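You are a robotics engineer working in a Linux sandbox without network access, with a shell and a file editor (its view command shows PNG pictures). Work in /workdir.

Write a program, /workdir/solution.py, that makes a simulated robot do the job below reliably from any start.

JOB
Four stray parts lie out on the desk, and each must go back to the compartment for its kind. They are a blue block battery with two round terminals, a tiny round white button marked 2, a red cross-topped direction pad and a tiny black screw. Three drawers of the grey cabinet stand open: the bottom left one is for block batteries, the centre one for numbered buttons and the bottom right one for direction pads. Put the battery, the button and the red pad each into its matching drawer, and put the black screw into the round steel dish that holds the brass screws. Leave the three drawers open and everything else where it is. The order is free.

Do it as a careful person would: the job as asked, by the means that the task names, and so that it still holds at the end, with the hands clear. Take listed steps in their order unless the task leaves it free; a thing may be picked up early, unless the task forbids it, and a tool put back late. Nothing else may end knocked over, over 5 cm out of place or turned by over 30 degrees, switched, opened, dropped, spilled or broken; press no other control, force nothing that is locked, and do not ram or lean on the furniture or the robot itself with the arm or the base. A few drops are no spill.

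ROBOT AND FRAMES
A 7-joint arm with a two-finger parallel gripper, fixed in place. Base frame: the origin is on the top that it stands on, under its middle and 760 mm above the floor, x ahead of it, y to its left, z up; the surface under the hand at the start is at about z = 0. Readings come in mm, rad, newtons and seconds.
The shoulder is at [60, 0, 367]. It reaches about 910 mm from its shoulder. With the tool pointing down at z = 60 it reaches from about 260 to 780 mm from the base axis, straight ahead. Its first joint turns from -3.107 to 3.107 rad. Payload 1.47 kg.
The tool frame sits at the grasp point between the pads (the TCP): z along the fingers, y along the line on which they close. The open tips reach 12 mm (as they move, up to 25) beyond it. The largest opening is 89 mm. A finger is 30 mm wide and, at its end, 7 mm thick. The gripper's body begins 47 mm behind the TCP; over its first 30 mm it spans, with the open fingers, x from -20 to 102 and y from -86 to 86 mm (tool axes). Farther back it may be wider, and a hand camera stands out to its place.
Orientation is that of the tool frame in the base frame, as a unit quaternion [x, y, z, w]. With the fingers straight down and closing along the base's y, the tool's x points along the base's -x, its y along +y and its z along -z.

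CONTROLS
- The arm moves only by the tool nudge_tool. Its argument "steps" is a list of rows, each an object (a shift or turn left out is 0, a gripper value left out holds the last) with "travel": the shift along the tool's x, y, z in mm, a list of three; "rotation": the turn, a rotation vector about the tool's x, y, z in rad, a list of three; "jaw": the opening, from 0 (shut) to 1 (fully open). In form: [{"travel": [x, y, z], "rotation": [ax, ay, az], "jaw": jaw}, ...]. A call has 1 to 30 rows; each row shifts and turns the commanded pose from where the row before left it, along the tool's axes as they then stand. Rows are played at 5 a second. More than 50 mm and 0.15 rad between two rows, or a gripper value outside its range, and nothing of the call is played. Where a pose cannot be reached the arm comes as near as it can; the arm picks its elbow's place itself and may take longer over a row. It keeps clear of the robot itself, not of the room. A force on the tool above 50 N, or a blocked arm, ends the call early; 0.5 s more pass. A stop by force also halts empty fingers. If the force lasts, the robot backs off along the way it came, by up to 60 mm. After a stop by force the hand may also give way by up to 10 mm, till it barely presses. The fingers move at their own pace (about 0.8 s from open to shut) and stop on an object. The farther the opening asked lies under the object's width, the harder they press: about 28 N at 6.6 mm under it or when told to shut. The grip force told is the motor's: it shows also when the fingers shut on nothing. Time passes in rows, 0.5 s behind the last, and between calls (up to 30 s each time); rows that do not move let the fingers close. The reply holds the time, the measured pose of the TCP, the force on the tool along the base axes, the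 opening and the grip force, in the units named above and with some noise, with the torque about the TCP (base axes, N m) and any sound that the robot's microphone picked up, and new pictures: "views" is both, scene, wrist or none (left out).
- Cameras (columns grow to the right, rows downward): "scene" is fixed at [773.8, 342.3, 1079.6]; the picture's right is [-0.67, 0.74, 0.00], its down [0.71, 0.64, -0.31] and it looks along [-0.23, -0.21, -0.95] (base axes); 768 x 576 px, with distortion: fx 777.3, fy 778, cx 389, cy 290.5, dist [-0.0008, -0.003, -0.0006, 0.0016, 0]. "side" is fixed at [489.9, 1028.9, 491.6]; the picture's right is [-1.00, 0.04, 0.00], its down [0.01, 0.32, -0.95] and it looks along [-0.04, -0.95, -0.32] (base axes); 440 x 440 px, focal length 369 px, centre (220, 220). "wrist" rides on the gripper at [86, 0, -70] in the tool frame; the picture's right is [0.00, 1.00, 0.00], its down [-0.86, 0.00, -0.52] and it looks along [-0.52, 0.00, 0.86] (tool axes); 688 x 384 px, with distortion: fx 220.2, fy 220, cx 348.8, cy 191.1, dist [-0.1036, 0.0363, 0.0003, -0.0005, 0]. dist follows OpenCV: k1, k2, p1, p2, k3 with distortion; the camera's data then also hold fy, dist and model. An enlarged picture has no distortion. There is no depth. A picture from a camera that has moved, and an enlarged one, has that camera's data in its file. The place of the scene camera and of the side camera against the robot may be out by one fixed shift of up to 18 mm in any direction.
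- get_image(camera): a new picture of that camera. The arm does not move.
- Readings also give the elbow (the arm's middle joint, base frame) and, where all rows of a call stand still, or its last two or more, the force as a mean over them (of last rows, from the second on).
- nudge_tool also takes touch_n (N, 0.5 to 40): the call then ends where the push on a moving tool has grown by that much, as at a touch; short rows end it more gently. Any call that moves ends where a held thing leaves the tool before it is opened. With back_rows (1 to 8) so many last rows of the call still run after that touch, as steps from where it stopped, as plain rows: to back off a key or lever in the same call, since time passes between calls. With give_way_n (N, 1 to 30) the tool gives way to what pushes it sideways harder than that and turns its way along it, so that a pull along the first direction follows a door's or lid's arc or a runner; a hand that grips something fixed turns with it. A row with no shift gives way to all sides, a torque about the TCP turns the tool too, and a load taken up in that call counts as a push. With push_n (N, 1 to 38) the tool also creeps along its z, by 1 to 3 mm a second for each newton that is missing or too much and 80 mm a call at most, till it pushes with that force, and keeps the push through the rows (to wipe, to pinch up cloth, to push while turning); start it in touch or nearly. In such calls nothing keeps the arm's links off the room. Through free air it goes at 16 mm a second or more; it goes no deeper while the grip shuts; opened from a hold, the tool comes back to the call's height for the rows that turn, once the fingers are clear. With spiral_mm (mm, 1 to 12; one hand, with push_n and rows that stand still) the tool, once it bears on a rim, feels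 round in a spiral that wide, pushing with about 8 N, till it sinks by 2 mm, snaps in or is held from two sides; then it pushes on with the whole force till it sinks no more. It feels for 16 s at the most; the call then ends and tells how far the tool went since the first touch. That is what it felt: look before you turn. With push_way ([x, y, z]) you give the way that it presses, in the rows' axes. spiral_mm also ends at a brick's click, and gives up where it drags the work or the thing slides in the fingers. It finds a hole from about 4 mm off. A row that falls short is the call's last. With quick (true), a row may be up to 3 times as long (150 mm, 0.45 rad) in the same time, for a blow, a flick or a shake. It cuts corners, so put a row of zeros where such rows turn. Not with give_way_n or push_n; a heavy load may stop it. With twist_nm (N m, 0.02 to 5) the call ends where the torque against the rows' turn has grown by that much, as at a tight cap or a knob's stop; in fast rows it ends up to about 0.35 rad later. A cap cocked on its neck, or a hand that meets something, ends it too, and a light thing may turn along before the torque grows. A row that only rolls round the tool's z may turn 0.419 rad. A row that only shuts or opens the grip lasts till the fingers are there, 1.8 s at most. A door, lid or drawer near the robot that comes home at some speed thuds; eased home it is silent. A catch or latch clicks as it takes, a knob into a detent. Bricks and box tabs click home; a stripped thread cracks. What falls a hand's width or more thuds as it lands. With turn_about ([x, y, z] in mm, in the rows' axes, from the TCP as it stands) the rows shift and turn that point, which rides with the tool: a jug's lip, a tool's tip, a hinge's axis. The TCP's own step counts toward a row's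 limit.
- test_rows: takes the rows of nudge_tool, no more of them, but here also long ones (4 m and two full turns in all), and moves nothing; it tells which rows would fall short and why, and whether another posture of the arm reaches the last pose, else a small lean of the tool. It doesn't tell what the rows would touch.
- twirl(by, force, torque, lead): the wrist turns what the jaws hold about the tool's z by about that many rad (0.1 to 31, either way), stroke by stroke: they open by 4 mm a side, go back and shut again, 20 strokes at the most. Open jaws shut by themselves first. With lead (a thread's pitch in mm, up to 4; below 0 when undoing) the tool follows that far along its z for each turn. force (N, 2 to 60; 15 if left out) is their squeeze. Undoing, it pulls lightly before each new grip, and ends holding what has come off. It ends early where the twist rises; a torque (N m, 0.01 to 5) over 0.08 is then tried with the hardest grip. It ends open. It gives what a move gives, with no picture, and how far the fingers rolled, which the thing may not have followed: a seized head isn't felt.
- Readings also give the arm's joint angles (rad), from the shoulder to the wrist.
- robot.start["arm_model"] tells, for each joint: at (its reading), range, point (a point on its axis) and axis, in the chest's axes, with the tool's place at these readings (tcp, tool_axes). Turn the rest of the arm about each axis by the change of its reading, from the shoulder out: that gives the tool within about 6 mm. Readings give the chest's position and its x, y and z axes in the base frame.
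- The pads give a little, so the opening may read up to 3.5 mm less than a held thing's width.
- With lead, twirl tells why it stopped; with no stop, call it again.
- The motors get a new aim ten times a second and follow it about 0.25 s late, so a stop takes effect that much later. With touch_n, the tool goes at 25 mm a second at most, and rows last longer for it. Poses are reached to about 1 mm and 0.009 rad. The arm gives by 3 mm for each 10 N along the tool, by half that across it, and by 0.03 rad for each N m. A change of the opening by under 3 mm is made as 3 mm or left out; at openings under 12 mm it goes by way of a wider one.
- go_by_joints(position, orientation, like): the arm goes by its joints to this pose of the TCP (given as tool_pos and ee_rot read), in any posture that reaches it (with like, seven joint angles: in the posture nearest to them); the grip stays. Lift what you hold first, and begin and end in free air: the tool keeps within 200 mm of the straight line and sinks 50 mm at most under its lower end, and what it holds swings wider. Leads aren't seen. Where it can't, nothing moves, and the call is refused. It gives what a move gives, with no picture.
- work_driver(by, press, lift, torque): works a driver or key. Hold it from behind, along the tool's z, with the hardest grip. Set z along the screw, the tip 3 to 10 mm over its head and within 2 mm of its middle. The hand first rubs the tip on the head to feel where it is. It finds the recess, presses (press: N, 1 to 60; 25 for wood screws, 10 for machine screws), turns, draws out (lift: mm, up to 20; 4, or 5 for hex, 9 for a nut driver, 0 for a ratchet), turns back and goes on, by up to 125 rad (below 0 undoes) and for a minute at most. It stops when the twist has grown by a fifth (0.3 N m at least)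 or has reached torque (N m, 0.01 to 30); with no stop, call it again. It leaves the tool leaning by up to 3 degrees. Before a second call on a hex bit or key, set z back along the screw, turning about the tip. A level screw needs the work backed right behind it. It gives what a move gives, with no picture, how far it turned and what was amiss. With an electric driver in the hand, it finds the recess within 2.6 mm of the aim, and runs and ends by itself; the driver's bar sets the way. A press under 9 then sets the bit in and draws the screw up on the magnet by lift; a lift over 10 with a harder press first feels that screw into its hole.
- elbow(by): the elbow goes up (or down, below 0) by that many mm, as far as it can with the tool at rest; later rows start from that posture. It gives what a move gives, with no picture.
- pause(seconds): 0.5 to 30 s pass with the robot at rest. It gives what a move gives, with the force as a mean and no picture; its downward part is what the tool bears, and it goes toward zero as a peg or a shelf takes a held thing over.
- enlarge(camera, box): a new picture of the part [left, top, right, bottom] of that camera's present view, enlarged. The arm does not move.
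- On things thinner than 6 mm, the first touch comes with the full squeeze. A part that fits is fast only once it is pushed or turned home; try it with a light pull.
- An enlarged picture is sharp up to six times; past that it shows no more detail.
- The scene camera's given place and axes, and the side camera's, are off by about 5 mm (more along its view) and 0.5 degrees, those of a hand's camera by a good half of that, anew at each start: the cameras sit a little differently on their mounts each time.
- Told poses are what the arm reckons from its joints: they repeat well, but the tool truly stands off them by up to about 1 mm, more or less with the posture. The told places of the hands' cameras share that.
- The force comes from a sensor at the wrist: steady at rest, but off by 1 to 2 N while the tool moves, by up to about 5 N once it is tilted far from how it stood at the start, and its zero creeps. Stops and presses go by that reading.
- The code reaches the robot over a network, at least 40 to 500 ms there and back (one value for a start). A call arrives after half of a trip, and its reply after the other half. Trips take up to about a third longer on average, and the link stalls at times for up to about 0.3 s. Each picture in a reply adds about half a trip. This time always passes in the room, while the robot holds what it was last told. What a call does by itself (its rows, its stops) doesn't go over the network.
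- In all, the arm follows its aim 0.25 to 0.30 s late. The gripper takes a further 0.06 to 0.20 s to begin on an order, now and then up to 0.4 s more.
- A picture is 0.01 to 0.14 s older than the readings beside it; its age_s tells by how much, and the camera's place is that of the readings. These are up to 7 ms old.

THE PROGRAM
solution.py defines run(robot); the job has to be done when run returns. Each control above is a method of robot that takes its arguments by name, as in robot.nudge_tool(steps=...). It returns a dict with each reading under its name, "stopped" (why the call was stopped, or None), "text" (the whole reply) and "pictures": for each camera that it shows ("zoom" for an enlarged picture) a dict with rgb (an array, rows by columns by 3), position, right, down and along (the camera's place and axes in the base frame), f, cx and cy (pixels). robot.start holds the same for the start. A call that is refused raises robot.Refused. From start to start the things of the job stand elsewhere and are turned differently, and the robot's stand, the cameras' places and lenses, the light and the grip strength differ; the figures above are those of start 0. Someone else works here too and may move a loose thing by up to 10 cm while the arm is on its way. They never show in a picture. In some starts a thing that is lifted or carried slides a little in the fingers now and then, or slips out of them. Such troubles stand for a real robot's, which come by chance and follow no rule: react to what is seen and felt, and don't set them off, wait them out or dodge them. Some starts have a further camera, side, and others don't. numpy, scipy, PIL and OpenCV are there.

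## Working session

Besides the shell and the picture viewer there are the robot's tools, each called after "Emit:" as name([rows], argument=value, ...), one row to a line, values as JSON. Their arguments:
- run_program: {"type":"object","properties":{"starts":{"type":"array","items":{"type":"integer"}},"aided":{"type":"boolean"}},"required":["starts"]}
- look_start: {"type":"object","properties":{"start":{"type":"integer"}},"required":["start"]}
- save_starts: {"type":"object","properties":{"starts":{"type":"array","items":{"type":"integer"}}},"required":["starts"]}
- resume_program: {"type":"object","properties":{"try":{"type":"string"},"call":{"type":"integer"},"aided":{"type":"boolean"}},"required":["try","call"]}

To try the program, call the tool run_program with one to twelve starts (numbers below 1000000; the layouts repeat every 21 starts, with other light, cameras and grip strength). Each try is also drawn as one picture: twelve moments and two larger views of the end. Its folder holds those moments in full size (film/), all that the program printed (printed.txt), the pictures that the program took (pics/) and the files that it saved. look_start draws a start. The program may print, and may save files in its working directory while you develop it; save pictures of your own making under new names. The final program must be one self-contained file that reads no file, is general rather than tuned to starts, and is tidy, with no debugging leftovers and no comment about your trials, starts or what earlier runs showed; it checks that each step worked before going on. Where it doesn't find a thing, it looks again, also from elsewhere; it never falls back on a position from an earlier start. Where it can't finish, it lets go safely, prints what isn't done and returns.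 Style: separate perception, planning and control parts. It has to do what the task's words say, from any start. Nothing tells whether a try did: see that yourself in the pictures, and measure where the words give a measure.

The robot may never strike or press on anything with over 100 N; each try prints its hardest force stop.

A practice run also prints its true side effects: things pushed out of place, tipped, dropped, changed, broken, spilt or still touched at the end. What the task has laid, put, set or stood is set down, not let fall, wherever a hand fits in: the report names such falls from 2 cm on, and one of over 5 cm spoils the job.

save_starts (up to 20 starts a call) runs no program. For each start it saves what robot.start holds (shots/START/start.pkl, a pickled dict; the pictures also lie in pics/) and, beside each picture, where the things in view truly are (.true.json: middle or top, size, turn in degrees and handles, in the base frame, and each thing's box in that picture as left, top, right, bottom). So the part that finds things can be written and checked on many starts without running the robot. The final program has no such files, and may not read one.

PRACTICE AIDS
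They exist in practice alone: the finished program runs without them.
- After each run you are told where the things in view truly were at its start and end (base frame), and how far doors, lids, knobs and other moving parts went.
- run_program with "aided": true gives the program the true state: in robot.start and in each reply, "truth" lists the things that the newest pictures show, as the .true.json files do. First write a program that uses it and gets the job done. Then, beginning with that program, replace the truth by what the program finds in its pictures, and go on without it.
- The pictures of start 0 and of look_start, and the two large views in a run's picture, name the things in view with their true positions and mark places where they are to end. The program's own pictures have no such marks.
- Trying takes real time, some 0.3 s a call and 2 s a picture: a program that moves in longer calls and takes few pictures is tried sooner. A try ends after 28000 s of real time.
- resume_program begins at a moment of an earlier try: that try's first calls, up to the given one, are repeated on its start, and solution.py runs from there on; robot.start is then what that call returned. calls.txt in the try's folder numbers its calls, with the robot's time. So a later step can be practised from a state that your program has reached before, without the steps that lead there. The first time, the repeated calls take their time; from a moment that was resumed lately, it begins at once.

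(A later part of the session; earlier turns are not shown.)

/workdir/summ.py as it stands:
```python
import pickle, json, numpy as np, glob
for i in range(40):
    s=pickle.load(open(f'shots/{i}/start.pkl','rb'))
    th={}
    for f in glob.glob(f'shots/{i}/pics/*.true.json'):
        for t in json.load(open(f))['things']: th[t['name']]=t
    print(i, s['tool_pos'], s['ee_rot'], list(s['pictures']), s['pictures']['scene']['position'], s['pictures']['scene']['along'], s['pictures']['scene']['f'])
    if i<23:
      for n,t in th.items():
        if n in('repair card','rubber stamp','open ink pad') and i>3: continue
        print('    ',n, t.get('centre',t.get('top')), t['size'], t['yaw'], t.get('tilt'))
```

```bash
cd /workdir; sed -i "s/t\['size'\], t\['yaw'\]/t.get('size'), t.get('yaw')/" summ.py; python3 summ.py; cat shots/1/pics/000_scene.true.json
```

```text
0 [370.1, 386.0, 376.1] [0.001, 1.0, 0.0, 0.001] ['scene', 'wrist', 'side'] [ 773.8  342.3 1079.6] [-0.2296 -0.2068 -0.9511] 777.3
     block battery [570.0, 398.0, 24.0] [26.0, 18.0, 48.0] 11.0 0
     bottom left spares cabinet drawer inside [864.0, 198.0, 12.0] [102.0, 145.0] -135.0 None
     face button [454.0, 144.0, 5.0] [12.0, 12.0, 10.0] 61.0 0
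     middle middle spares cabinet drawer inside [782.0, 116.0, 89.0] [102.0, 145.0] -135.0 None
     red direction pad [591.0, 93.0, 4.0] [25.0, 25.0, 8.0] -26.0 0
     bottom right spares cabinet drawer inside [700.0, 34.0, 12.0] [102.0, 145.0] -135.0 None
     screw dish [245.0, 188.0, 12.0] [100.0, 98.0, 24.0] 125.0 0
     repair card [431.0, 460.0, 0.0] [127.0, 76.0, 0.0] -135.0 0
     rubber stamp [544.0, 573.0, 39.0] [62.0, 32.0, 78.0] -135.0 0
     open ink pad [601.0, 488.0, 6.0] [85.0, 60.0, 11.0] -135.0 0
1 [378.9, 12.2, 393.5] [0.0, 1.0, 0.0, 0.001] ['scene', 'wrist', 'side'] [ 432.2  187.6 1157.6] [-0.0096 -0.1074 -0.9942] 544.7
     block battery [609.0, 420.0, 24.0] [26.0, 18.0, 48.0] 47.0 0
     bottom left spares cabinet drawer inside [829.0, 162.0, 12.0] [102.0, 145.0] -135.0 None
     face button [426.0, 216.0, 5.0] [12.0, 12.0, 10.0] 54.0 0
     middle middle spares cabinet drawer inside [747.0, 80.0, 89.0] [102.0, 145.0] -135.0 None
     red direction pad [489.0, 96.0, 4.0] [25.0, 25.0, 8.0] 9.0 0
     bottom right spares cabinet drawer inside [665.0, -2.0, 12.0] [102.0, 145.0] -135.0 None
     screw dish [189.0, 158.0, 12.0] [100.0, 98.0, 24.0] -23.0 0
     isopropyl alcohol spray trigger [517.0, -295.0, 180.0] None None None
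     blue spare shell [648.0, -167.0, 620.0] [164.0, 103.0, 19.0] -135.0 0
     white cell pack [476.0, 22.0, 5.0] [54.0, 24.0, 10.0] -132.0 0
     blue cell pack [508.0, -5.0, 5.0] [54.0, 24.0, 10.0] -140.0 0
     black cell pack [541.0, -32.0, 5.0] [54.0, 24.0, 10.0] -129.0 0
     blue pry tool [326.0, -156.0, 4.0] [150.0, 7.0, 3.0] -128.0 0
     top right spares cabinet drawer [749.0, -85.0, 184.0] None None None
     soda crystals tub [501.0, -317.0, 664.0] [110.0, 110.0, 107.0] -135.0 0
     charge key [516.0, -185.0, 27.0] None None None
2 [410.3, -103.5, 378.8] [0.0, 1.0, 0.0, -0.001] ['scene', 'wrist', 'side'] [ 353.8  427.  1013.2] [ 0.2296 -0.3462 -0.9096] 777.3
     block battery [508.0, 274.0, 24.0] [26.0, 18.0, 48.0] 33.0 0
     bottom left spares cabinet drawer inside [794.0, 198.0, 12.0] [102.0, 145.0] -135.0 None
     face button [380.0, 235.0, 5.0] [12.0, 12.0, 10.0] 30.0 0
     middle middle spares cabinet drawer inside [712.0, 116.0, 89.0] [102.0, 145.0] -135.0 None
     red direction pad [466.0, 185.0, 4.0] [25.0, 25.0, 8.0] 152.0 0
     bottom right spares cabinet drawer inside [630.0, 34.0, 12.0] [102.0, 145.0] -135.0 None
     screw dish [320.0, 128.0, 12.0] [100.0, 98.0, 24.0] 2.0 0
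     isopropyl alcohol spray trigger [482.0, -260.0, 180.0] None None None
     soda crystals tub [465.0, -281.0, 664.0] [110.0, 110.0, 107.0] -135.0 0
     isopropyl alcohol spray [504.0, -281.0, 112.0] [99.0, 52.0, 225.0] -45.0 0
     cell charger plug [642.0, -260.0, 140.0] [36.0, 40.0, 43.0] -135.0 90
     charge key [481.0, -150.0, 27.0] None None None
     top right spares cabinet drawer [713.0, -50.0, 184.0] None None None
     store key [500.0, -169.0, 27.0] None None None
     cell charger [527.0, -145.0, 29.0] [120.0, 100.0, 58.0] -135.0 0
     pad tester plug [508.0, -395.0, 140.0] [36.0, 40.0, 43.0] -135.0 90
3 [469.8, 223.8, 460.5] [-0.001, 1.0, -0.001, 0.0] ['scene', 'wrist', 'side'] [ 341.5  557.9 1431.7] [ 0.0169 -0.3052 -0.9521] 777.3
     block battery [510.0, 392.0, 24.0] [26.0, 18.0, 48.0] -146.0 0
     bottom left spares cabinet drawer inside [794.0, 198.0, 12.0] [102.0, 145.0] -135.0 None
     face button [696.0, 100.0, 94.0] [12.0, 12.0, 10.0] -135.0 0
     middle middle spares cabinet drawer inside [712.0, 116.0, 89.0] [102.0, 145.0] -135.0 None
     red direction pad [408.0, 110.0, 4.0] [25.0, 25.0, 8.0] -49.0 0
     bottom right spares cabinet drawer inside [630.0, 34.0, 12.0] [102.0, 145.0] -135.0 None
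     screw dish [168.0, 189.0, 12.0] [100.0, 98.0, 24.0] 47.0 0
     black spare shell [747.0, 2.0, 620.0] [164.0, 103.0, 19.0] -135.0 0
     blue spare shell [613.0, -132.0, 620.0] [164.0, 103.0, 19.0] -135.0 0
     middle middle spares cabinet drawer [711.0, 117.0, 107.0] None None None
4 [397.8, 95.6, 402.7] [0.001, 1.0, 0.0, 0.0] ['scene', 'wrist', 'side'] [ 506.6  313.5 1163.2] [-0.0749 -0.1105 -0.991 ] 600.8
     block battery [711.0, 412.0, 24.0] [26.0, 18.0, 48.0] 114.0 0
     bottom left spares cabinet drawer inside [829.0, 233.0, 12.0] [102.0, 145.0] -135.0 None
     face button [482.0, 294.0, 5.0] [12.0, 12.0, 10.0] 41.0 0
     middle middle spares cabinet drawer inside [747.0, 151.0, 89.0] [102.0, 145.0] -135.0 None
     red direction pad [543.0, 133.0, 4.0] [25.0, 25.0, 8.0] 136.0 0
     bottom right spares cabinet drawer inside [665.0, 69.0, 12.0] [102.0, 145.0] -135.0 None
     screw dish [156.0, 243.0, 12.0] [100.0, 98.0, 24.0] 25.0 0
     blue spare shell [648.0, -97.0, 620.0] [164.0, 103.0, 19.0] -135.0 0
     white cell pack [476.0, 93.0, 5.0] [54.0, 24.0, 10.0] -132.0 0
     isopropyl alcohol spray trigger [517.0, -224.0, 180.0] None None None
     blue cell pack [508.0, 66.0, 5.0] [54.0, 24.0, 10.0] -140.0 0
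     black cell pack [541.0, 39.0, 5.0] [54.0, 24.0, 10.0] -129.0 0
     top right spares cabinet drawer [749.0, -15.0, 184.0] None None None
     blue pry tool [326.0, -85.0, 4.0] [150.0, 7.0, 3.0] -128.0 0
     charge key [516.0, -114.0, 27.0] None None None
     black spare shell [783.0, 38.0, 620.0] [164.0, 103.0, 19.0] -135.0 0
5 [383.9, 75.6, 383.4] [-0.001, 1.0, -0.001, -0.001] ['scene', 'wrist', 'side'] [ 379.4  329.9 1113.3] [ 0.0855 -0.2092 -0.9741] 659.4
     block battery [686.0, 334.0, 24.0] [26.0, 18.0, 48.0] 120.0 0
     bottom left spares cabinet drawer inside [864.0, 198.0, 12.0] [102.0, 145.0] -135.0 None
     face button [608.0, 233.0, 5.0] [12.0, 12.0, 10.0] 153.0 0
     middle middle spares cabinet drawer inside [782.0, 116.0, 89.0] [102.0, 145.0] -135.0 None
     red direction pad [596.0, 134.0, 4.0] [25.0, 25.0, 8.0] -30.0 0
     bottom right spares cabinet drawer inside [700.0, 34.0, 12.0] [102.0, 145.0] -135.0 None
     screw dish [279.0, 255.0, 12.0] [100.0, 98.0, 24.0] -19.0 0
     white cell pack [511.0, 57.0, 5.0] [54.0, 24.0, 10.0] -132.0 0
     blue cell pack [544.0, 31.0, 5.0] [54.0, 24.0, 10.0] -140.0 0
     isopropyl alcohol spray trigger [553.0, -260.0, 180.0] None None None
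     blue pry tool [362.0, -121.0, 4.0] [150.0, 7.0, 3.0] -128.0 0
     black cell pack [576.0, 4.0, 5.0] [54.0, 24.0, 10.0] -129.0 0
6 [357.1, 294.0, 420.3] [0.0, 1.0, 0.0, 0.0] ['scene', 'wrist', 'side'] [ 443.6  125.2 1054.1] [ 0.0956 -0.0033 -0.9954] 499.6
     block battery [568.0, 275.0, 24.0] [26.0, 18.0, 48.0] -129.0 0
     bottom left spares cabinet drawer inside [864.0, 198.0, 12.0] [102.0, 145.0] -135.0 None
     face button [462.0, 267.0, 5.0] [12.0, 12.0, 10.0] -27.0 0
     middle middle spares cabinet drawer inside [782.0, 116.0, 89.0] [102.0, 145.0] -135.0 None
     red direction pad [525.0, 135.0, 4.0] [25.0, 25.0, 8.0] -140.0 0
     bottom right spares cabinet drawer inside [700.0, 34.0, 12.0] [102.0, 145.0] -135.0 None
     screw dish [421.0, 165.0, 12.0] [100.0, 98.0, 24.0] 147.0 0
7 [356.0, 246.4, 398.7] [-0.002, 1.0, -0.003, 0.002] ['scene', 'wrist', 'side'] [ 403.2  464.4 1068.9] [-0.0092 -0.3461 -0.9381] 623.1
     block battery [675.0, 339.0, 24.0] [26.0, 18.0, 48.0] -19.0 0
     bottom left spares cabinet drawer inside [794.0, 198.0, 12.0] [102.0, 145.0] -135.0 None
     face button [380.0, 178.0, 5.0] [12.0, 12.0, 10.0] -121.0 0
     middle middle spares cabinet drawer inside [712.0, 116.0, 89.0] [102.0, 145.0] -135.0 None
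     red direction pad [496.0, 168.0, 4.0] [25.0, 25.0, 8.0] 90.0 0
     bottom right spares cabinet drawer inside [630.0, 34.0, 12.0] [102.0, 145.0] -135.0 None
     screw dish [221.0, 192.0, 12.0] [100.0, 98.0, 24.0] 99.0 0
     white cell pack [441.0, 57.0, 5.0] [54.0, 24.0, 10.0] -132.0 0
8 [358.4, 300.0, 390.1] [0.0, 1.0, 0.0, 0.0] ['scene', 'wrist', 'side'] [-36.9 705.5 373.3] [ 0.5976 -0.7774 -0.1963] 726.4
     block battery [577.0, 324.0, 24.0] [26.0, 18.0, 48.0] 171.0 0
     bottom left spares cabinet drawer inside [829.0, 162.0, 12.0] [102.0, 145.0] -135.0 None
     face button [443.0, 231.0, 5.0] [12.0, 12.0, 10.0] -11.0 0
     red direction pad [493.0, 124.0, 4.0] [25.0, 25.0, 8.0] -51.0 0
     screw dish [372.0, 112.0, 12.0] [100.0, 98.0, 24.0] -49.0 0
9 [372.6, 119.9, 414.1] [0.0, 1.0, 0.001, 0.0] ['scene', 'wrist', 'side'] [315.3 870.7 511.1] [ 0.1788 -0.9185 -0.3528] 682.4
     block battery [564.0, 316.0, 24.0] [26.0, 18.0, 48.0] -14.0 0
     face button [455.0, 244.0, 5.0] [12.0, 12.0, 10.0] 14.0 0
     middle middle spares cabinet drawer inside [747.0, 80.0, 89.0] [102.0, 145.0] -135.0 None
     red direction pad [511.0, 108.0, 4.0] [25.0, 25.0, 8.0] 135.0 0
     bottom right spares cabinet drawer inside [665.0, -2.0, 12.0] [102.0, 145.0] -135.0 None
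     screw dish [351.0, 80.0, 12.0] [100.0, 98.0, 24.0] 43.0 0
     white cell pack [476.0, 22.0, 5.0] [54.0, 24.0, 10.0] -132.0 0
     blue cell pack [508.0, -5.0, 5.0] [54.0, 24.0, 10.0] -140.0 0
10 [221.5, 363.3, 387.6] [0.0, 1.0, 0.0, 0.0] ['scene', 'wrist', 'side'] [ 588.8 1014.   440.8] [-0.1682 -0.9527 -0.253 ] 700.5
     block battery [637.0, 327.0, 24.0] [26.0, 18.0, 48.0] 162.0 0
     face button [414.0, 293.0, 5.0] [12.0, 12.0, 10.0] -1.0 0
     red direction pad [450.0, 144.0, 4.0] [25.0, 25.0, 8.0] -175.0 0
     screw dish [286.0, 283.0, 12.0] [100.0, 98.0, 24.0] 39.0 0
11 [268.7, -280.5, 362.9] [0.0, 1.0, 0.0, 0.0] ['scene', 'wrist', 'side'] [ 618.  -436.9 1471.2] [-0.3518 -0.0205 -0.9358] 777.3
     block battery [203.0, -422.0, 24.0] [26.0, 18.0, 48.0] -170.0 0
     bottom left spares cabinet drawer inside [233.0, -829.0, 12.0] [102.0, 145.0] 135.0 None
     face button [217.0, -460.0, 5.0] [12.0, 12.0, 10.0] 29.0 0
     middle middle spares cabinet drawer inside [151.0, -747.0, 89.0] [102.0, 145.0] 135.0 None
     red direction pad [139.0, -419.0, 4.0] [25.0, 25.0, 8.0] 76.0 0
     bottom right spares cabinet drawer inside [69.0, -665.0, 12.0] [102.0, 145.0] 135.0 None
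     screw dish [185.0, -104.0, 12.0] [100.0, 98.0, 24.0] -46.0 0
     white cell pack [93.0, -476.0, 5.0] [54.0, 24.0, 10.0] 138.0 0
12 [360.6, 290.2, 447.0] [0.0, 1.0, 0.0, 0.0] ['scene', 'wrist', 'side'] [ 420.  -413.4 1465.9] [-0.2165  0.2971 -0.93  ] 777.3
     block battery [141.0, 451.0, 24.0] [26.0, 18.0, 48.0] -65.0 0
     bottom left spares cabinet drawer inside [471.0, 401.0, 12.0] [102.0, 145.0] -90.0 None
     face button [471.0, 307.0, 94.0] [12.0, 12.0, 10.0] -90.0 0
     middle middle spares cabinet drawer inside [471.0, 285.0, 89.0] [102.0, 145.0] -90.0 None
     red direction pad [293.0, 167.0, 4.0] [25.0, 25.0, 8.0] -141.0 0
     bottom right spares cabinet drawer inside [471.0, 169.0, 12.0] [102.0, 145.0] -90.0 None
     screw dish [61.0, -249.0, 12.0] [100.0, 98.0, 24.0] -89.0 0
     black spare shell [577.0, 230.0, 620.0] [164.0, 103.0, 19.0] -90.0 0
     top middle spares cabinet drawer [590.0, 285.0, 184.0] None None None
     middle middle spares cabinet drawer [470.0, 285.0, 107.0] None None None
     top left spares cabinet drawer [590.0, 401.0, 184.0] None None None
     top right spares cabinet drawer [590.0, 169.0, 184.0] None None None
     blue spare shell [577.0, 40.0, 620.0] [164.0, 103.0, 19.0] -90.0 0
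     middle left spares cabinet drawer [590.0, 401.0, 107.0] None None None
13 [360.4, 352.7, 421.9] [0.0, 1.0, 0.0, 0.0] ['scene', 'wrist', 'side'] [423.5 901.  437.3] [ 0.0182 -0.969  -0.2465] 686.6
     block battery [665.0, 72.0, 24.0] [26.0, 18.0, 48.0] 1.0 0
     bottom left spares cabinet drawer inside [794.0, 127.0, 12.0] [102.0, 145.0] -135.0 None
     face button [501.0, 163.0, 5.0] [12.0, 12.0, 10.0] 170.0 0
     red direction pad [430.0, 44.0, 4.0] [25.0, 25.0, 8.0] -172.0 0
     bottom right spares cabinet drawer inside [630.0, -37.0, 12.0] [102.0, 145.0] -135.0 None
     screw dish [301.0, 62.0, 12.0] [100.0, 98.0, 24.0] -3.0 0
14 [391.4, 10.5, 404.1] [0.002, 1.0, -0.002, -0.001] ['scene', 'wrist', 'side'] [ 226.1  259.9 1135.6] [ 0.1777 -0.2001 -0.9635] 613.8
     block battery [667.0, 112.0, 24.0] [26.0, 18.0, 48.0] 13.0 0
     bottom left spares cabinet drawer inside [829.0, 162.0, 12.0] [102.0, 145.0] -135.0 None
     face button [381.0, 165.0, 5.0] [12.0, 12.0, 10.0] 26.0 0
     middle middle spares cabinet drawer inside [747.0, 80.0, 89.0] [102.0, 145.0] -135.0 None
     red direction pad [494.0, 127.0, 4.0] [25.0, 25.0, 8.0] -18.0 0
     bottom right spares cabinet drawer inside [665.0, -2.0, 12.0] [102.0, 145.0] -135.0 None
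     screw dish [177.0, 139.0, 12.0] [100.0, 98.0, 24.0] -108.0 0
     isopropyl alcohol spray trigger [517.0, -295.0, 180.0] None None None
     white cell pack [476.0, 22.0, 5.0] [54.0, 24.0, 10.0] -132.0 0
     blue cell pack [508.0, -5.0, 5.0] [54.0, 24.0, 10.0] -140.0 0
     soda crystals tub [501.0, -317.0, 664.0] [110.0, 110.0, 107.0] -135.0 0
     black cell pack [541.0, -32.0, 5.0] [54.0, 24.0, 10.0] -129.0 0
     top right spares cabinet drawer [749.0, -85.0, 184.0] None None None
     blue pry tool [326.0, -156.0, 4.0] [150.0, 7.0, 3.0] -128.0 0
15 [386.5, 295.7, 417.8] [0.0, 1.0, 0.0, 0.0] ['scene', 'wrist', 'side'] [ 85.7 800.7 533.3] [ 0.4692 -0.8048 -0.3635] 703.7
     block battery [430.0, 211.0, 24.0] [26.0, 18.0, 48.0] 102.0 0
     bottom left spares cabinet drawer inside [829.0, 162.0, 12.0] [102.0, 145.0] -135.0 None
     face button [398.0, 237.0, 5.0] [12.0, 12.0, 10.0] -79.0 0
     middle middle spares cabinet drawer inside [747.0, 80.0, 89.0] [102.0, 145.0] -135.0 None
     red direction pad [513.0, 107.0, 4.0] [25.0, 25.0, 8.0] -69.0 0
     bottom right spares cabinet drawer inside [665.0, -2.0, 12.0] [102.0, 145.0] -135.0 None
     screw dish [299.0, 55.0, 12.0] [100.0, 98.0, 24.0] -53.0 0
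16 [249.4, 469.5, 428.3] [0.001, 1.0, 0.0, 0.0] ['scene', 'wrist', 'side'] [ 335.5   92.7 1189.1] [-0.1604  0.0144 -0.9869] 606.1
     block battery [432.0, 423.0, 36.0] [26.0, 18.0, 48.0] -90.0 0
     bottom left spares cabinet drawer inside [472.0, 401.0, 12.0] [102.0, 145.0] -90.0 None
     face button [472.0, 307.0, 94.0] [12.0, 12.0, 10.0] -90.0 0
     middle middle spares cabinet drawer inside [472.0, 285.0, 89.0] [102.0, 145.0] -90.0 None
     red direction pad [254.0, 115.0, 4.0] [25.0, 25.0, 8.0] 170.0 0
     bottom right spares cabinet drawer inside [472.0, 169.0, 12.0] [102.0, 145.0] -90.0 None
     screw dish [114.0, -232.0, 12.0] [100.0, 98.0, 24.0] -15.0 0
     top left spares cabinet drawer [590.0, 401.0, 184.0] None None None
     middle middle spares cabinet drawer [470.0, 285.0, 107.0] None None None
17 [308.9, -222.3, 461.4] [0.0, 1.0, 0.0, 0.0] ['scene', 'wrist', 'side'] [ 589.5 -127.  1106.5] [-0.1186 -0.1527 -0.9811] 777.3
     block battery [721.0, -173.0, 24.0] [26.0, 18.0, 48.0] 85.0 0
     bottom left spares cabinet drawer inside [701.0, -472.0, 12.0] [102.0, 145.0] 180.0 None
     face button [528.0, -194.0, 5.0] [12.0, 12.0, 10.0] -7.0 0
     middle middle spares cabinet drawer inside [585.0, -472.0, 89.0] [102.0, 145.0] 180.0 None
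     red direction pad [336.0, -270.0, 4.0] [25.0, 25.0, 8.0] -63.0 0
     bottom right spares cabinet drawer inside [469.0, -472.0, 12.0] [102.0, 145.0] 180.0 None
     screw dish [212.0, -120.0, 12.0] [100.0, 98.0, 24.0] 110.0 0
     soda crystals tub [130.0, -578.0, 664.0] [110.0, 110.0, 107.0] 180.0 0
18 [467.7, 257.7, 412.6] [0.0, 1.0, 0.0, 0.0] ['scene', 'wrist', 'side'] [-26.1 621.4 762.6] [ 0.4559 -0.6227 -0.6359] 704.5
     block battery [689.0, 17.0, 24.0] [26.0, 18.0, 48.0] -74.0 0
     bottom left spares cabinet drawer inside [794.0, 127.0, 12.0] [102.0, 145.0] -135.0 None
     face button [499.0, 161.0, 5.0] [12.0, 12.0, 10.0] 136.0 0
     middle middle spares cabinet drawer inside [712.0, 45.0, 89.0] [102.0, 145.0] -135.0 None
     red direction pad [460.0, 61.0, 4.0] [25.0, 25.0, 8.0] 39.0 0
     bottom right spares cabinet drawer inside [630.0, -37.0, 12.0] [102.0, 145.0] -135.0 None
     screw dish [279.0, 184.0, 12.0] [100.0, 98.0, 24.0] -56.0 0
     middle middle spares cabinet drawer [711.0, 46.0, 107.0] None None None
19 [479.6, -97.3, 392.9] [0.0, 1.0, 0.0, 0.0] ['scene', 'wrist', 'side'] [ 376.5  143.2 1103.7] [ 0.1641 -0.0416 -0.9856] 656.1
     block battery [539.0, 327.0, 24.0] [26.0, 18.0, 48.0] 111.0 0
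     bottom left spares cabinet drawer inside [794.0, 127.0, 12.0] [102.0, 145.0] -135.0 None
     face button [344.0, 170.0, 5.0] [12.0, 12.0, 10.0] 43.0 0
     middle middle spares cabinet drawer inside [712.0, 45.0, 89.0] [102.0, 145.0] -135.0 None
     red direction pad [471.0, 54.0, 4.0] [25.0, 25.0, 8.0] 78.0 0
     bottom right spares cabinet drawer inside [630.0, -37.0, 12.0] [102.0, 145.0] -135.0 None
     screw dish [262.0, 89.0, 12.0] [100.0, 98.0, 24.0] 68.0 0
     blue spare shell [613.0, -203.0, 620.0] [164.0, 103.0, 19.0] -135.0 0
     top right spares cabinet drawer [713.0, -121.0, 184.0] None None None
     isopropyl alcohol spray trigger [482.0, -330.0, 180.0] None None None
     black spare shell [747.0, -68.0, 620.0] [164.0, 103.0, 19.0] -135.0 0
     soda crystals tub [465.0, -352.0, 664.0] [110.0, 110.0, 107.0] -135.0 0
     middle right spares cabinet drawer [713.0, -121.0, 107.0] None None None
     cell charger plug [642.0, -331.0, 140.0] [36.0, 40.0, 43.0] -135.0 90
     top middle spares cabinet drawer [795.0, -39.0, 184.0] None None None
     charge key [481.0, -221.0, 27.0] None None None
20 [353.1, 370.5, 405.5] [0.0, 1.0, 0.0, 0.0] ['scene', 'wrist', 'side'] [ 530.6   38.1 1138.1] [-0.0167  0.167  -0.9858] 777.3
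     block battery [474.0, 349.0, 24.0] [26.0, 18.0, 48.0] -89.0 0
     bottom left spares cabinet drawer inside [829.0, 233.0, 12.0] [102.0, 145.0] -135.0 None
     face button [392.0, 178.0, 5.0] [12.0, 12.0, 10.0] 84.0 0
     middle middle spares cabinet drawer inside [747.0, 151.0, 89.0] [102.0, 145.0] -135.0 None
     red direction pad [472.0, 173.0, 4.0] [25.0, 25.0, 8.0] -137.0 0
     bottom right spares cabinet drawer inside [665.0, 69.0, 12.0] [102.0, 145.0] -135.0 None
     screw dish [221.0, 140.0, 12.0] [100.0, 98.0, 24.0] -172.0 0
21 [349.4, -176.5, 449.4] [0.0, 1.0, 0.0, 0.0] ['scene', 'wrist', 'side'] [ 701.1  412.3 1083.6] [-0.2453 -0.3181 -0.9158] 537.2
     block battery [570.0, 397.0, 24.0] [26.0, 18.0, 48.0] 11.0 0
     bottom left spares cabinet drawer inside [864.0, 198.0, 12.0] [102.0, 145.0] -135.0 None
     face button [454.0, 144.0, 5.0] [12.0, 12.0, 10.0] 61.0 0
     middle middle spares cabinet drawer inside [782.0, 116.0, 89.0] [102.0, 145.0] -135.0 None
     red direction pad [591.0, 93.0, 4.0] [25.0, 25.0, 8.0] -26.0 0
     bottom right spares cabinet drawer inside [700.0, 34.0, 12.0] [102.0, 145.0] -135.0 None
     screw dish [245.0, 188.0, 12.0] [100.0, 98.0, 24.0] 125.0 0
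     isopropyl alcohol spray trigger [552.0, -260.0, 180.0] None None None
     blue spare shell [684.0, -132.0, 620.0] [164.0, 103.0, 19.0] -135.0 0
     left trigger [322.0, -231.0, 40.0] None None None
     opened game controller [261.0, -221.0, 32.0] [147.0, 80.0, 25.0] -152.0 0
     right trigger [238.0, -276.0, 40.0] None None None
     pad tester plug [578.0, -395.0, 140.0] [36.0, 40.0, 43.0] -135.0 90
     controller rear shell [404.0, -209.0, 12.0] [164.0, 103.0, 19.0] -93.0 3
     silver-faced rumble motor [268.0, -171.0, 12.0] [24.0, 24.0, 20.0] -139.0 37
     isopropyl alcohol spray [574.0, -281.0, 112.0] [99.0, 52.0, 225.0] -45.0 0
22 [375.8, 378.9, 379.4] [0.0, 1.0, 0.0, 0.0] ['scene', 'wrist', 'side'] [ 332.9   88.5 1153.8] [ 0.1877  0.0706 -0.9797] 682.4
     block battery [609.0, 420.0, 24.0] [26.0, 18.0, 48.0] 47.0 0
     bottom left spares cabinet drawer inside [829.0, 162.0, 12.0] [102.0, 145.0] -135.0 None
     face button [426.0, 216.0, 5.0] [12.0, 12.0, 10.0] 54.0 0
     middle middle spares cabinet drawer inside [747.0, 80.0, 89.0] [102.0, 145.0] -135.0 None
     red direction pad [489.0, 96.0, 4.0] [25.0, 25.0, 8.0] 9.0 0
     bottom right spares cabinet drawer inside [665.0, -2.0, 12.0] [102.0, 145.0] -135.0 None
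     screw dish [189.0, 158.0, 12.0] [100.0, 98.0, 24.0] -23.0 0
23 [338.7, 244.2, 452.2] [0.0, 1.0, -0.001, 0.0] ['scene', 'wrist', 'side'] [ 418.1   67.8 1076.4] [ 0.0336  0.0701 -0.997 ] 773.9
24 [391.7, -5.1, 438.8] [0.0, 1.0, -0.001, 0.0] ['scene', 'wrist', 'side'] [ 529.   303.7 1129.7] [-0.1292 -0.1734 -0.9763] 658.4
25 [319.1, -26.4, 458.7] [0.0, 1.0, 0.001, 0.0] ['scene', 'wrist', 'side'] [ 529.5  536.3 1102.7] [-0.0449 -0.3448 -0.9376] 763.4
26 [397.7, 97.6, 392.2] [0.0, 1.0, -0.001, 0.0] ['scene', 'wrist', 'side'] [ 381.7  367.7 1106.6] [ 0.0778 -0.2444 -0.9665] 641.4
27 [403.9, 337.6, 459.1] [0.0, 1.0, 0.0, 0.0] ['scene', 'wrist', 'side'] [ 551.2  450.3 1003.9] [ 0.108  -0.3621 -0.9259] 777.3
28 [401.8, 351.8, 367.5] [0.0, 1.0, 0.0, 0.0] ['scene', 'wrist', 'side'] [ 373.    89.  1121.6] [ 0.142   0.0687 -0.9875] 680.2
29 [366.3, -174.6, 375.8] [0.001, 1.0, 0.0, -0.001] ['scene', 'wrist', 'side'] [674.4 890.7 456.7] [-0.1805 -0.9376 -0.2973] 671.5
30 [350.5, -214.1, 415.9] [0.0, 1.0, 0.0, 0.0] ['scene', 'wrist', 'side'] [336.3 911.9 361.8] [ 0.1676 -0.9696 -0.1782] 679.7
31 [395.8, 177.5, 439.2] [0.001, 1.0, 0.0, 0.0] ['scene', 'wrist', 'side'] [ 263.4 1001.2  431.3] [ 0.1561 -0.9544 -0.2544] 685.5
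32 [-133.5, -374.1, 409.2] [0.0, 1.0, 0.0, 0.0] ['scene', 'wrist', 'side'] [ 643.1 -390.7 1462.5] [-0.4051  0.0253 -0.9139] 777.3
33 [215.5, 387.7, 380.3] [0.0, 1.0, 0.0, 0.0] ['scene', 'wrist', 'side'] [ 216.5 -133.1 1202.4] [-0.0653  0.1735 -0.9827] 614.2
34 [335.4, -202.6, 433.1] [0.0, 1.0, 0.001, 0.0] ['scene', 'wrist', 'side'] [-125.8  652.8  434.2] [ 0.6174 -0.7446 -0.2537] 734.9
35 [334.8, 319.5, 433.5] [0.0, 1.0, 0.0, 0.0] ['scene', 'wrist', 'side'] [ 256.4   32.4 1147.9] [ 0.261   0.0892 -0.9612] 648.0
36 [383.1, 204.5, 395.9] [0.0, 1.0, 0.0, 0.0] ['scene', 'wrist', 'side'] [428.1 912.3 495.6] [ 0.0857 -0.9435 -0.32  ] 726.1
37 [315.7, 430.9, 453.2] [0.001, 1.0, 0.0, 0.0] ['scene', 'wrist', 'side'] [ 355.9 -108.1 1171.5] [-0.1939  0.1545 -0.9688] 578.9
38 [299.6, -409.9, 361.9] [0.0, 1.0, 0.0, 0.0] ['scene', 'wrist', 'side'] [ 258.7  -66.1 1112.6] [ 0.2258 -0.1927 -0.9549] 569.5
39 [381.6, 338.6, 463.3] [0.0, 1.0, 0.0, 0.001] ['scene', 'wrist', 'side'] [ 2.8520e+02 -7.0000e-01  1.0743e+03] [ 0.264   0.1198 -0.9571] 733.3
{"time_s": 0.0, "things": [{"name": "block battery", "centre": [609.0, 420.0, 24.0], "size": [26.0, 18.0, 48.0], "yaw": 47.0, "tilt": 0, "foot_top_z": [0.0, 49.0], "box": [307, 460, 323, 479]}, {"name": "bottom left spares cabinet drawer inside", "top": [829.0, 162.0, 12.0], "size": [102.0, 145.0], "yaw": -135.0}, {"name": "face button", "centre": [426.0, 216.0, 5.0], "size": [12.0, 12.0, 10.0], "yaw": 54.0, "tilt": 0, "foot_top_z": [0.0, 10.0], "box": [392, 357, 398, 362]}, {"name": "middle middle spares cabinet drawer inside", "top": [747.0, 80.0, 89.0], "size": [102.0, 145.0], "yaw": -135.0}, {"name": "red direction pad", "centre": [489.0, 96.0, 4.0], "size": [25.0, 25.0, 8.0], "yaw": 9.0, "tilt": 0, "foot_top_z": [0.0, 9.0], "box": [354, 299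, 366, 311]}, {"name": "bottom right spares cabinet drawer inside", "top": [665.0, -2.0, 12.0], "size": [102.0, 145.0], "yaw": -135.0}, {"name": "screw dish", "centre": [189.0, 158.0, 12.0], "size": [100.0, 98.0, 24.0], "yaw": -23.0, "tilt": 0, "foot_top_z": [0.0, 24.0], "box": [482, 296, 531, 345]}, {"name": "isopropyl alcohol spray trigger", "centre": [517.0, -295.0, 180.0], "handles": [[512.0, -290.0, 175.0]], "moves": "turns", "axis": [-0.71, -0.71, 0.0], "pivot": [520.0, -298.0, 203.0], "now": -0.0, "shut_open": [0.0, 20.0], "box": [316, 90, 326, 102]}, {"name": "blue spare shell", "centre": [648.0, -167.0, 620.0], "size": [164.0, 103.0, 19.0], "yaw": -135.0, "tilt": 0, "foot_top_z": [610.0, 629.0], "box": [92, -4, 236, 109]}, {"name": "white cell pack", "centre": [476.0, 22.0, 5.0], "size": [54.0, 24.0, 10.0], "yaw": -132.0, "tilt": 0, "foot_top_z": [0.0, 10.0], "box": [351, 257, 375, 283]}, {"name": "blue cell pack", "centre": [508.0, -5.0, 5.0], "size": [54.0, 24.0, 10.0], "yaw": -140.0, "tilt": 0, "foot_top_z": [0.0, 10.0], "box": [334, 246, 360, 272]}, {"name": "black cell pack", "centre": [541.0, -32.0, 5.0], "size": [54.0, 24.0, 10.0], "yaw": -129.0, "tilt": 0, "foot_top_z": [0.0, 10.0], "box": [319, 235, 342, 262]}, {"name": "blue pry tool", "centre": [326.0, -156.0, 4.0], "size": [150.0, 7.0, 3.0], "yaw": -128.0, "tilt": 0, "foot_top_z": [3.0, 6.0]}, {"name": "top right spares cabinet drawer", "centre": [749.0, -85.0, 184.0], "handles": [[690.0, -27.0, 201.0]], "moves": "slides", "axis": [-0.71, 0.71, 0.0], "now": 0.0, "shut_open": [0.0, 125.0], "box": [206, 209, 255, 261]}, {"name": "soda crystals tub", "centre": [501.0, -317.0, 664.0], "size": [110.0, 110.0, 107.0], "yaw": -135.0, "tilt": 0, "foot_top_z": [610.0, 717.0]}, {"name": "charge key", "centre":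 [516.0, -185.0, 27.0], "handles": [[516.0, -185.0, 29.0]], "moves": "slides", "axis": [0.0, 0.0, -1.0], "now": -0.0, "shut_open": [0.0, 2.0], "box": [331, 171, 338, 178]}]}
```

```bash
cd /workdir; mkdir -p v; cat > mont.py <<'E'
import pickle, sys, numpy as np, cv2
def mont(ims, cols, name):
    h=max(i.shape[0] for i in ims); w=max(i.shape[1] for i in ims)
    rows=(len(ims)+cols-1)//cols
    M=np.zeros((rows*h,cols*w,3),np.uint8)
    for k,i in enumerate(ims):
        M[(k//cols)*h:(k//cols)*h+i.shape[0],(k%cols)*w:(k%cols)*w+i.shape[1]]=i
    cv2.imwrite(name,M[...,::-1])
if __name__=='__main__':
    cam=sys.argv[1]; ims=[]
    for i in sys.argv[3:]:
        s=pickle.load(open(f'shots/{i}/start.pkl','rb'))
        im=s['pictures'][cam]['rgb'].copy()
        cv2.putText(im,i,(5,25),0,0.9,(255,255,0),2); ims.append(im)
    mont(ims,int(sys.argv[2]),'v/m.png')
E
python3 mont.py scene 2 1 3 8 11; cp v/m.png v/m1.png; python3 mont.py scene 2 12 13 16 17; cp v/m.png v/m2.png
```

```text
(no output)
```

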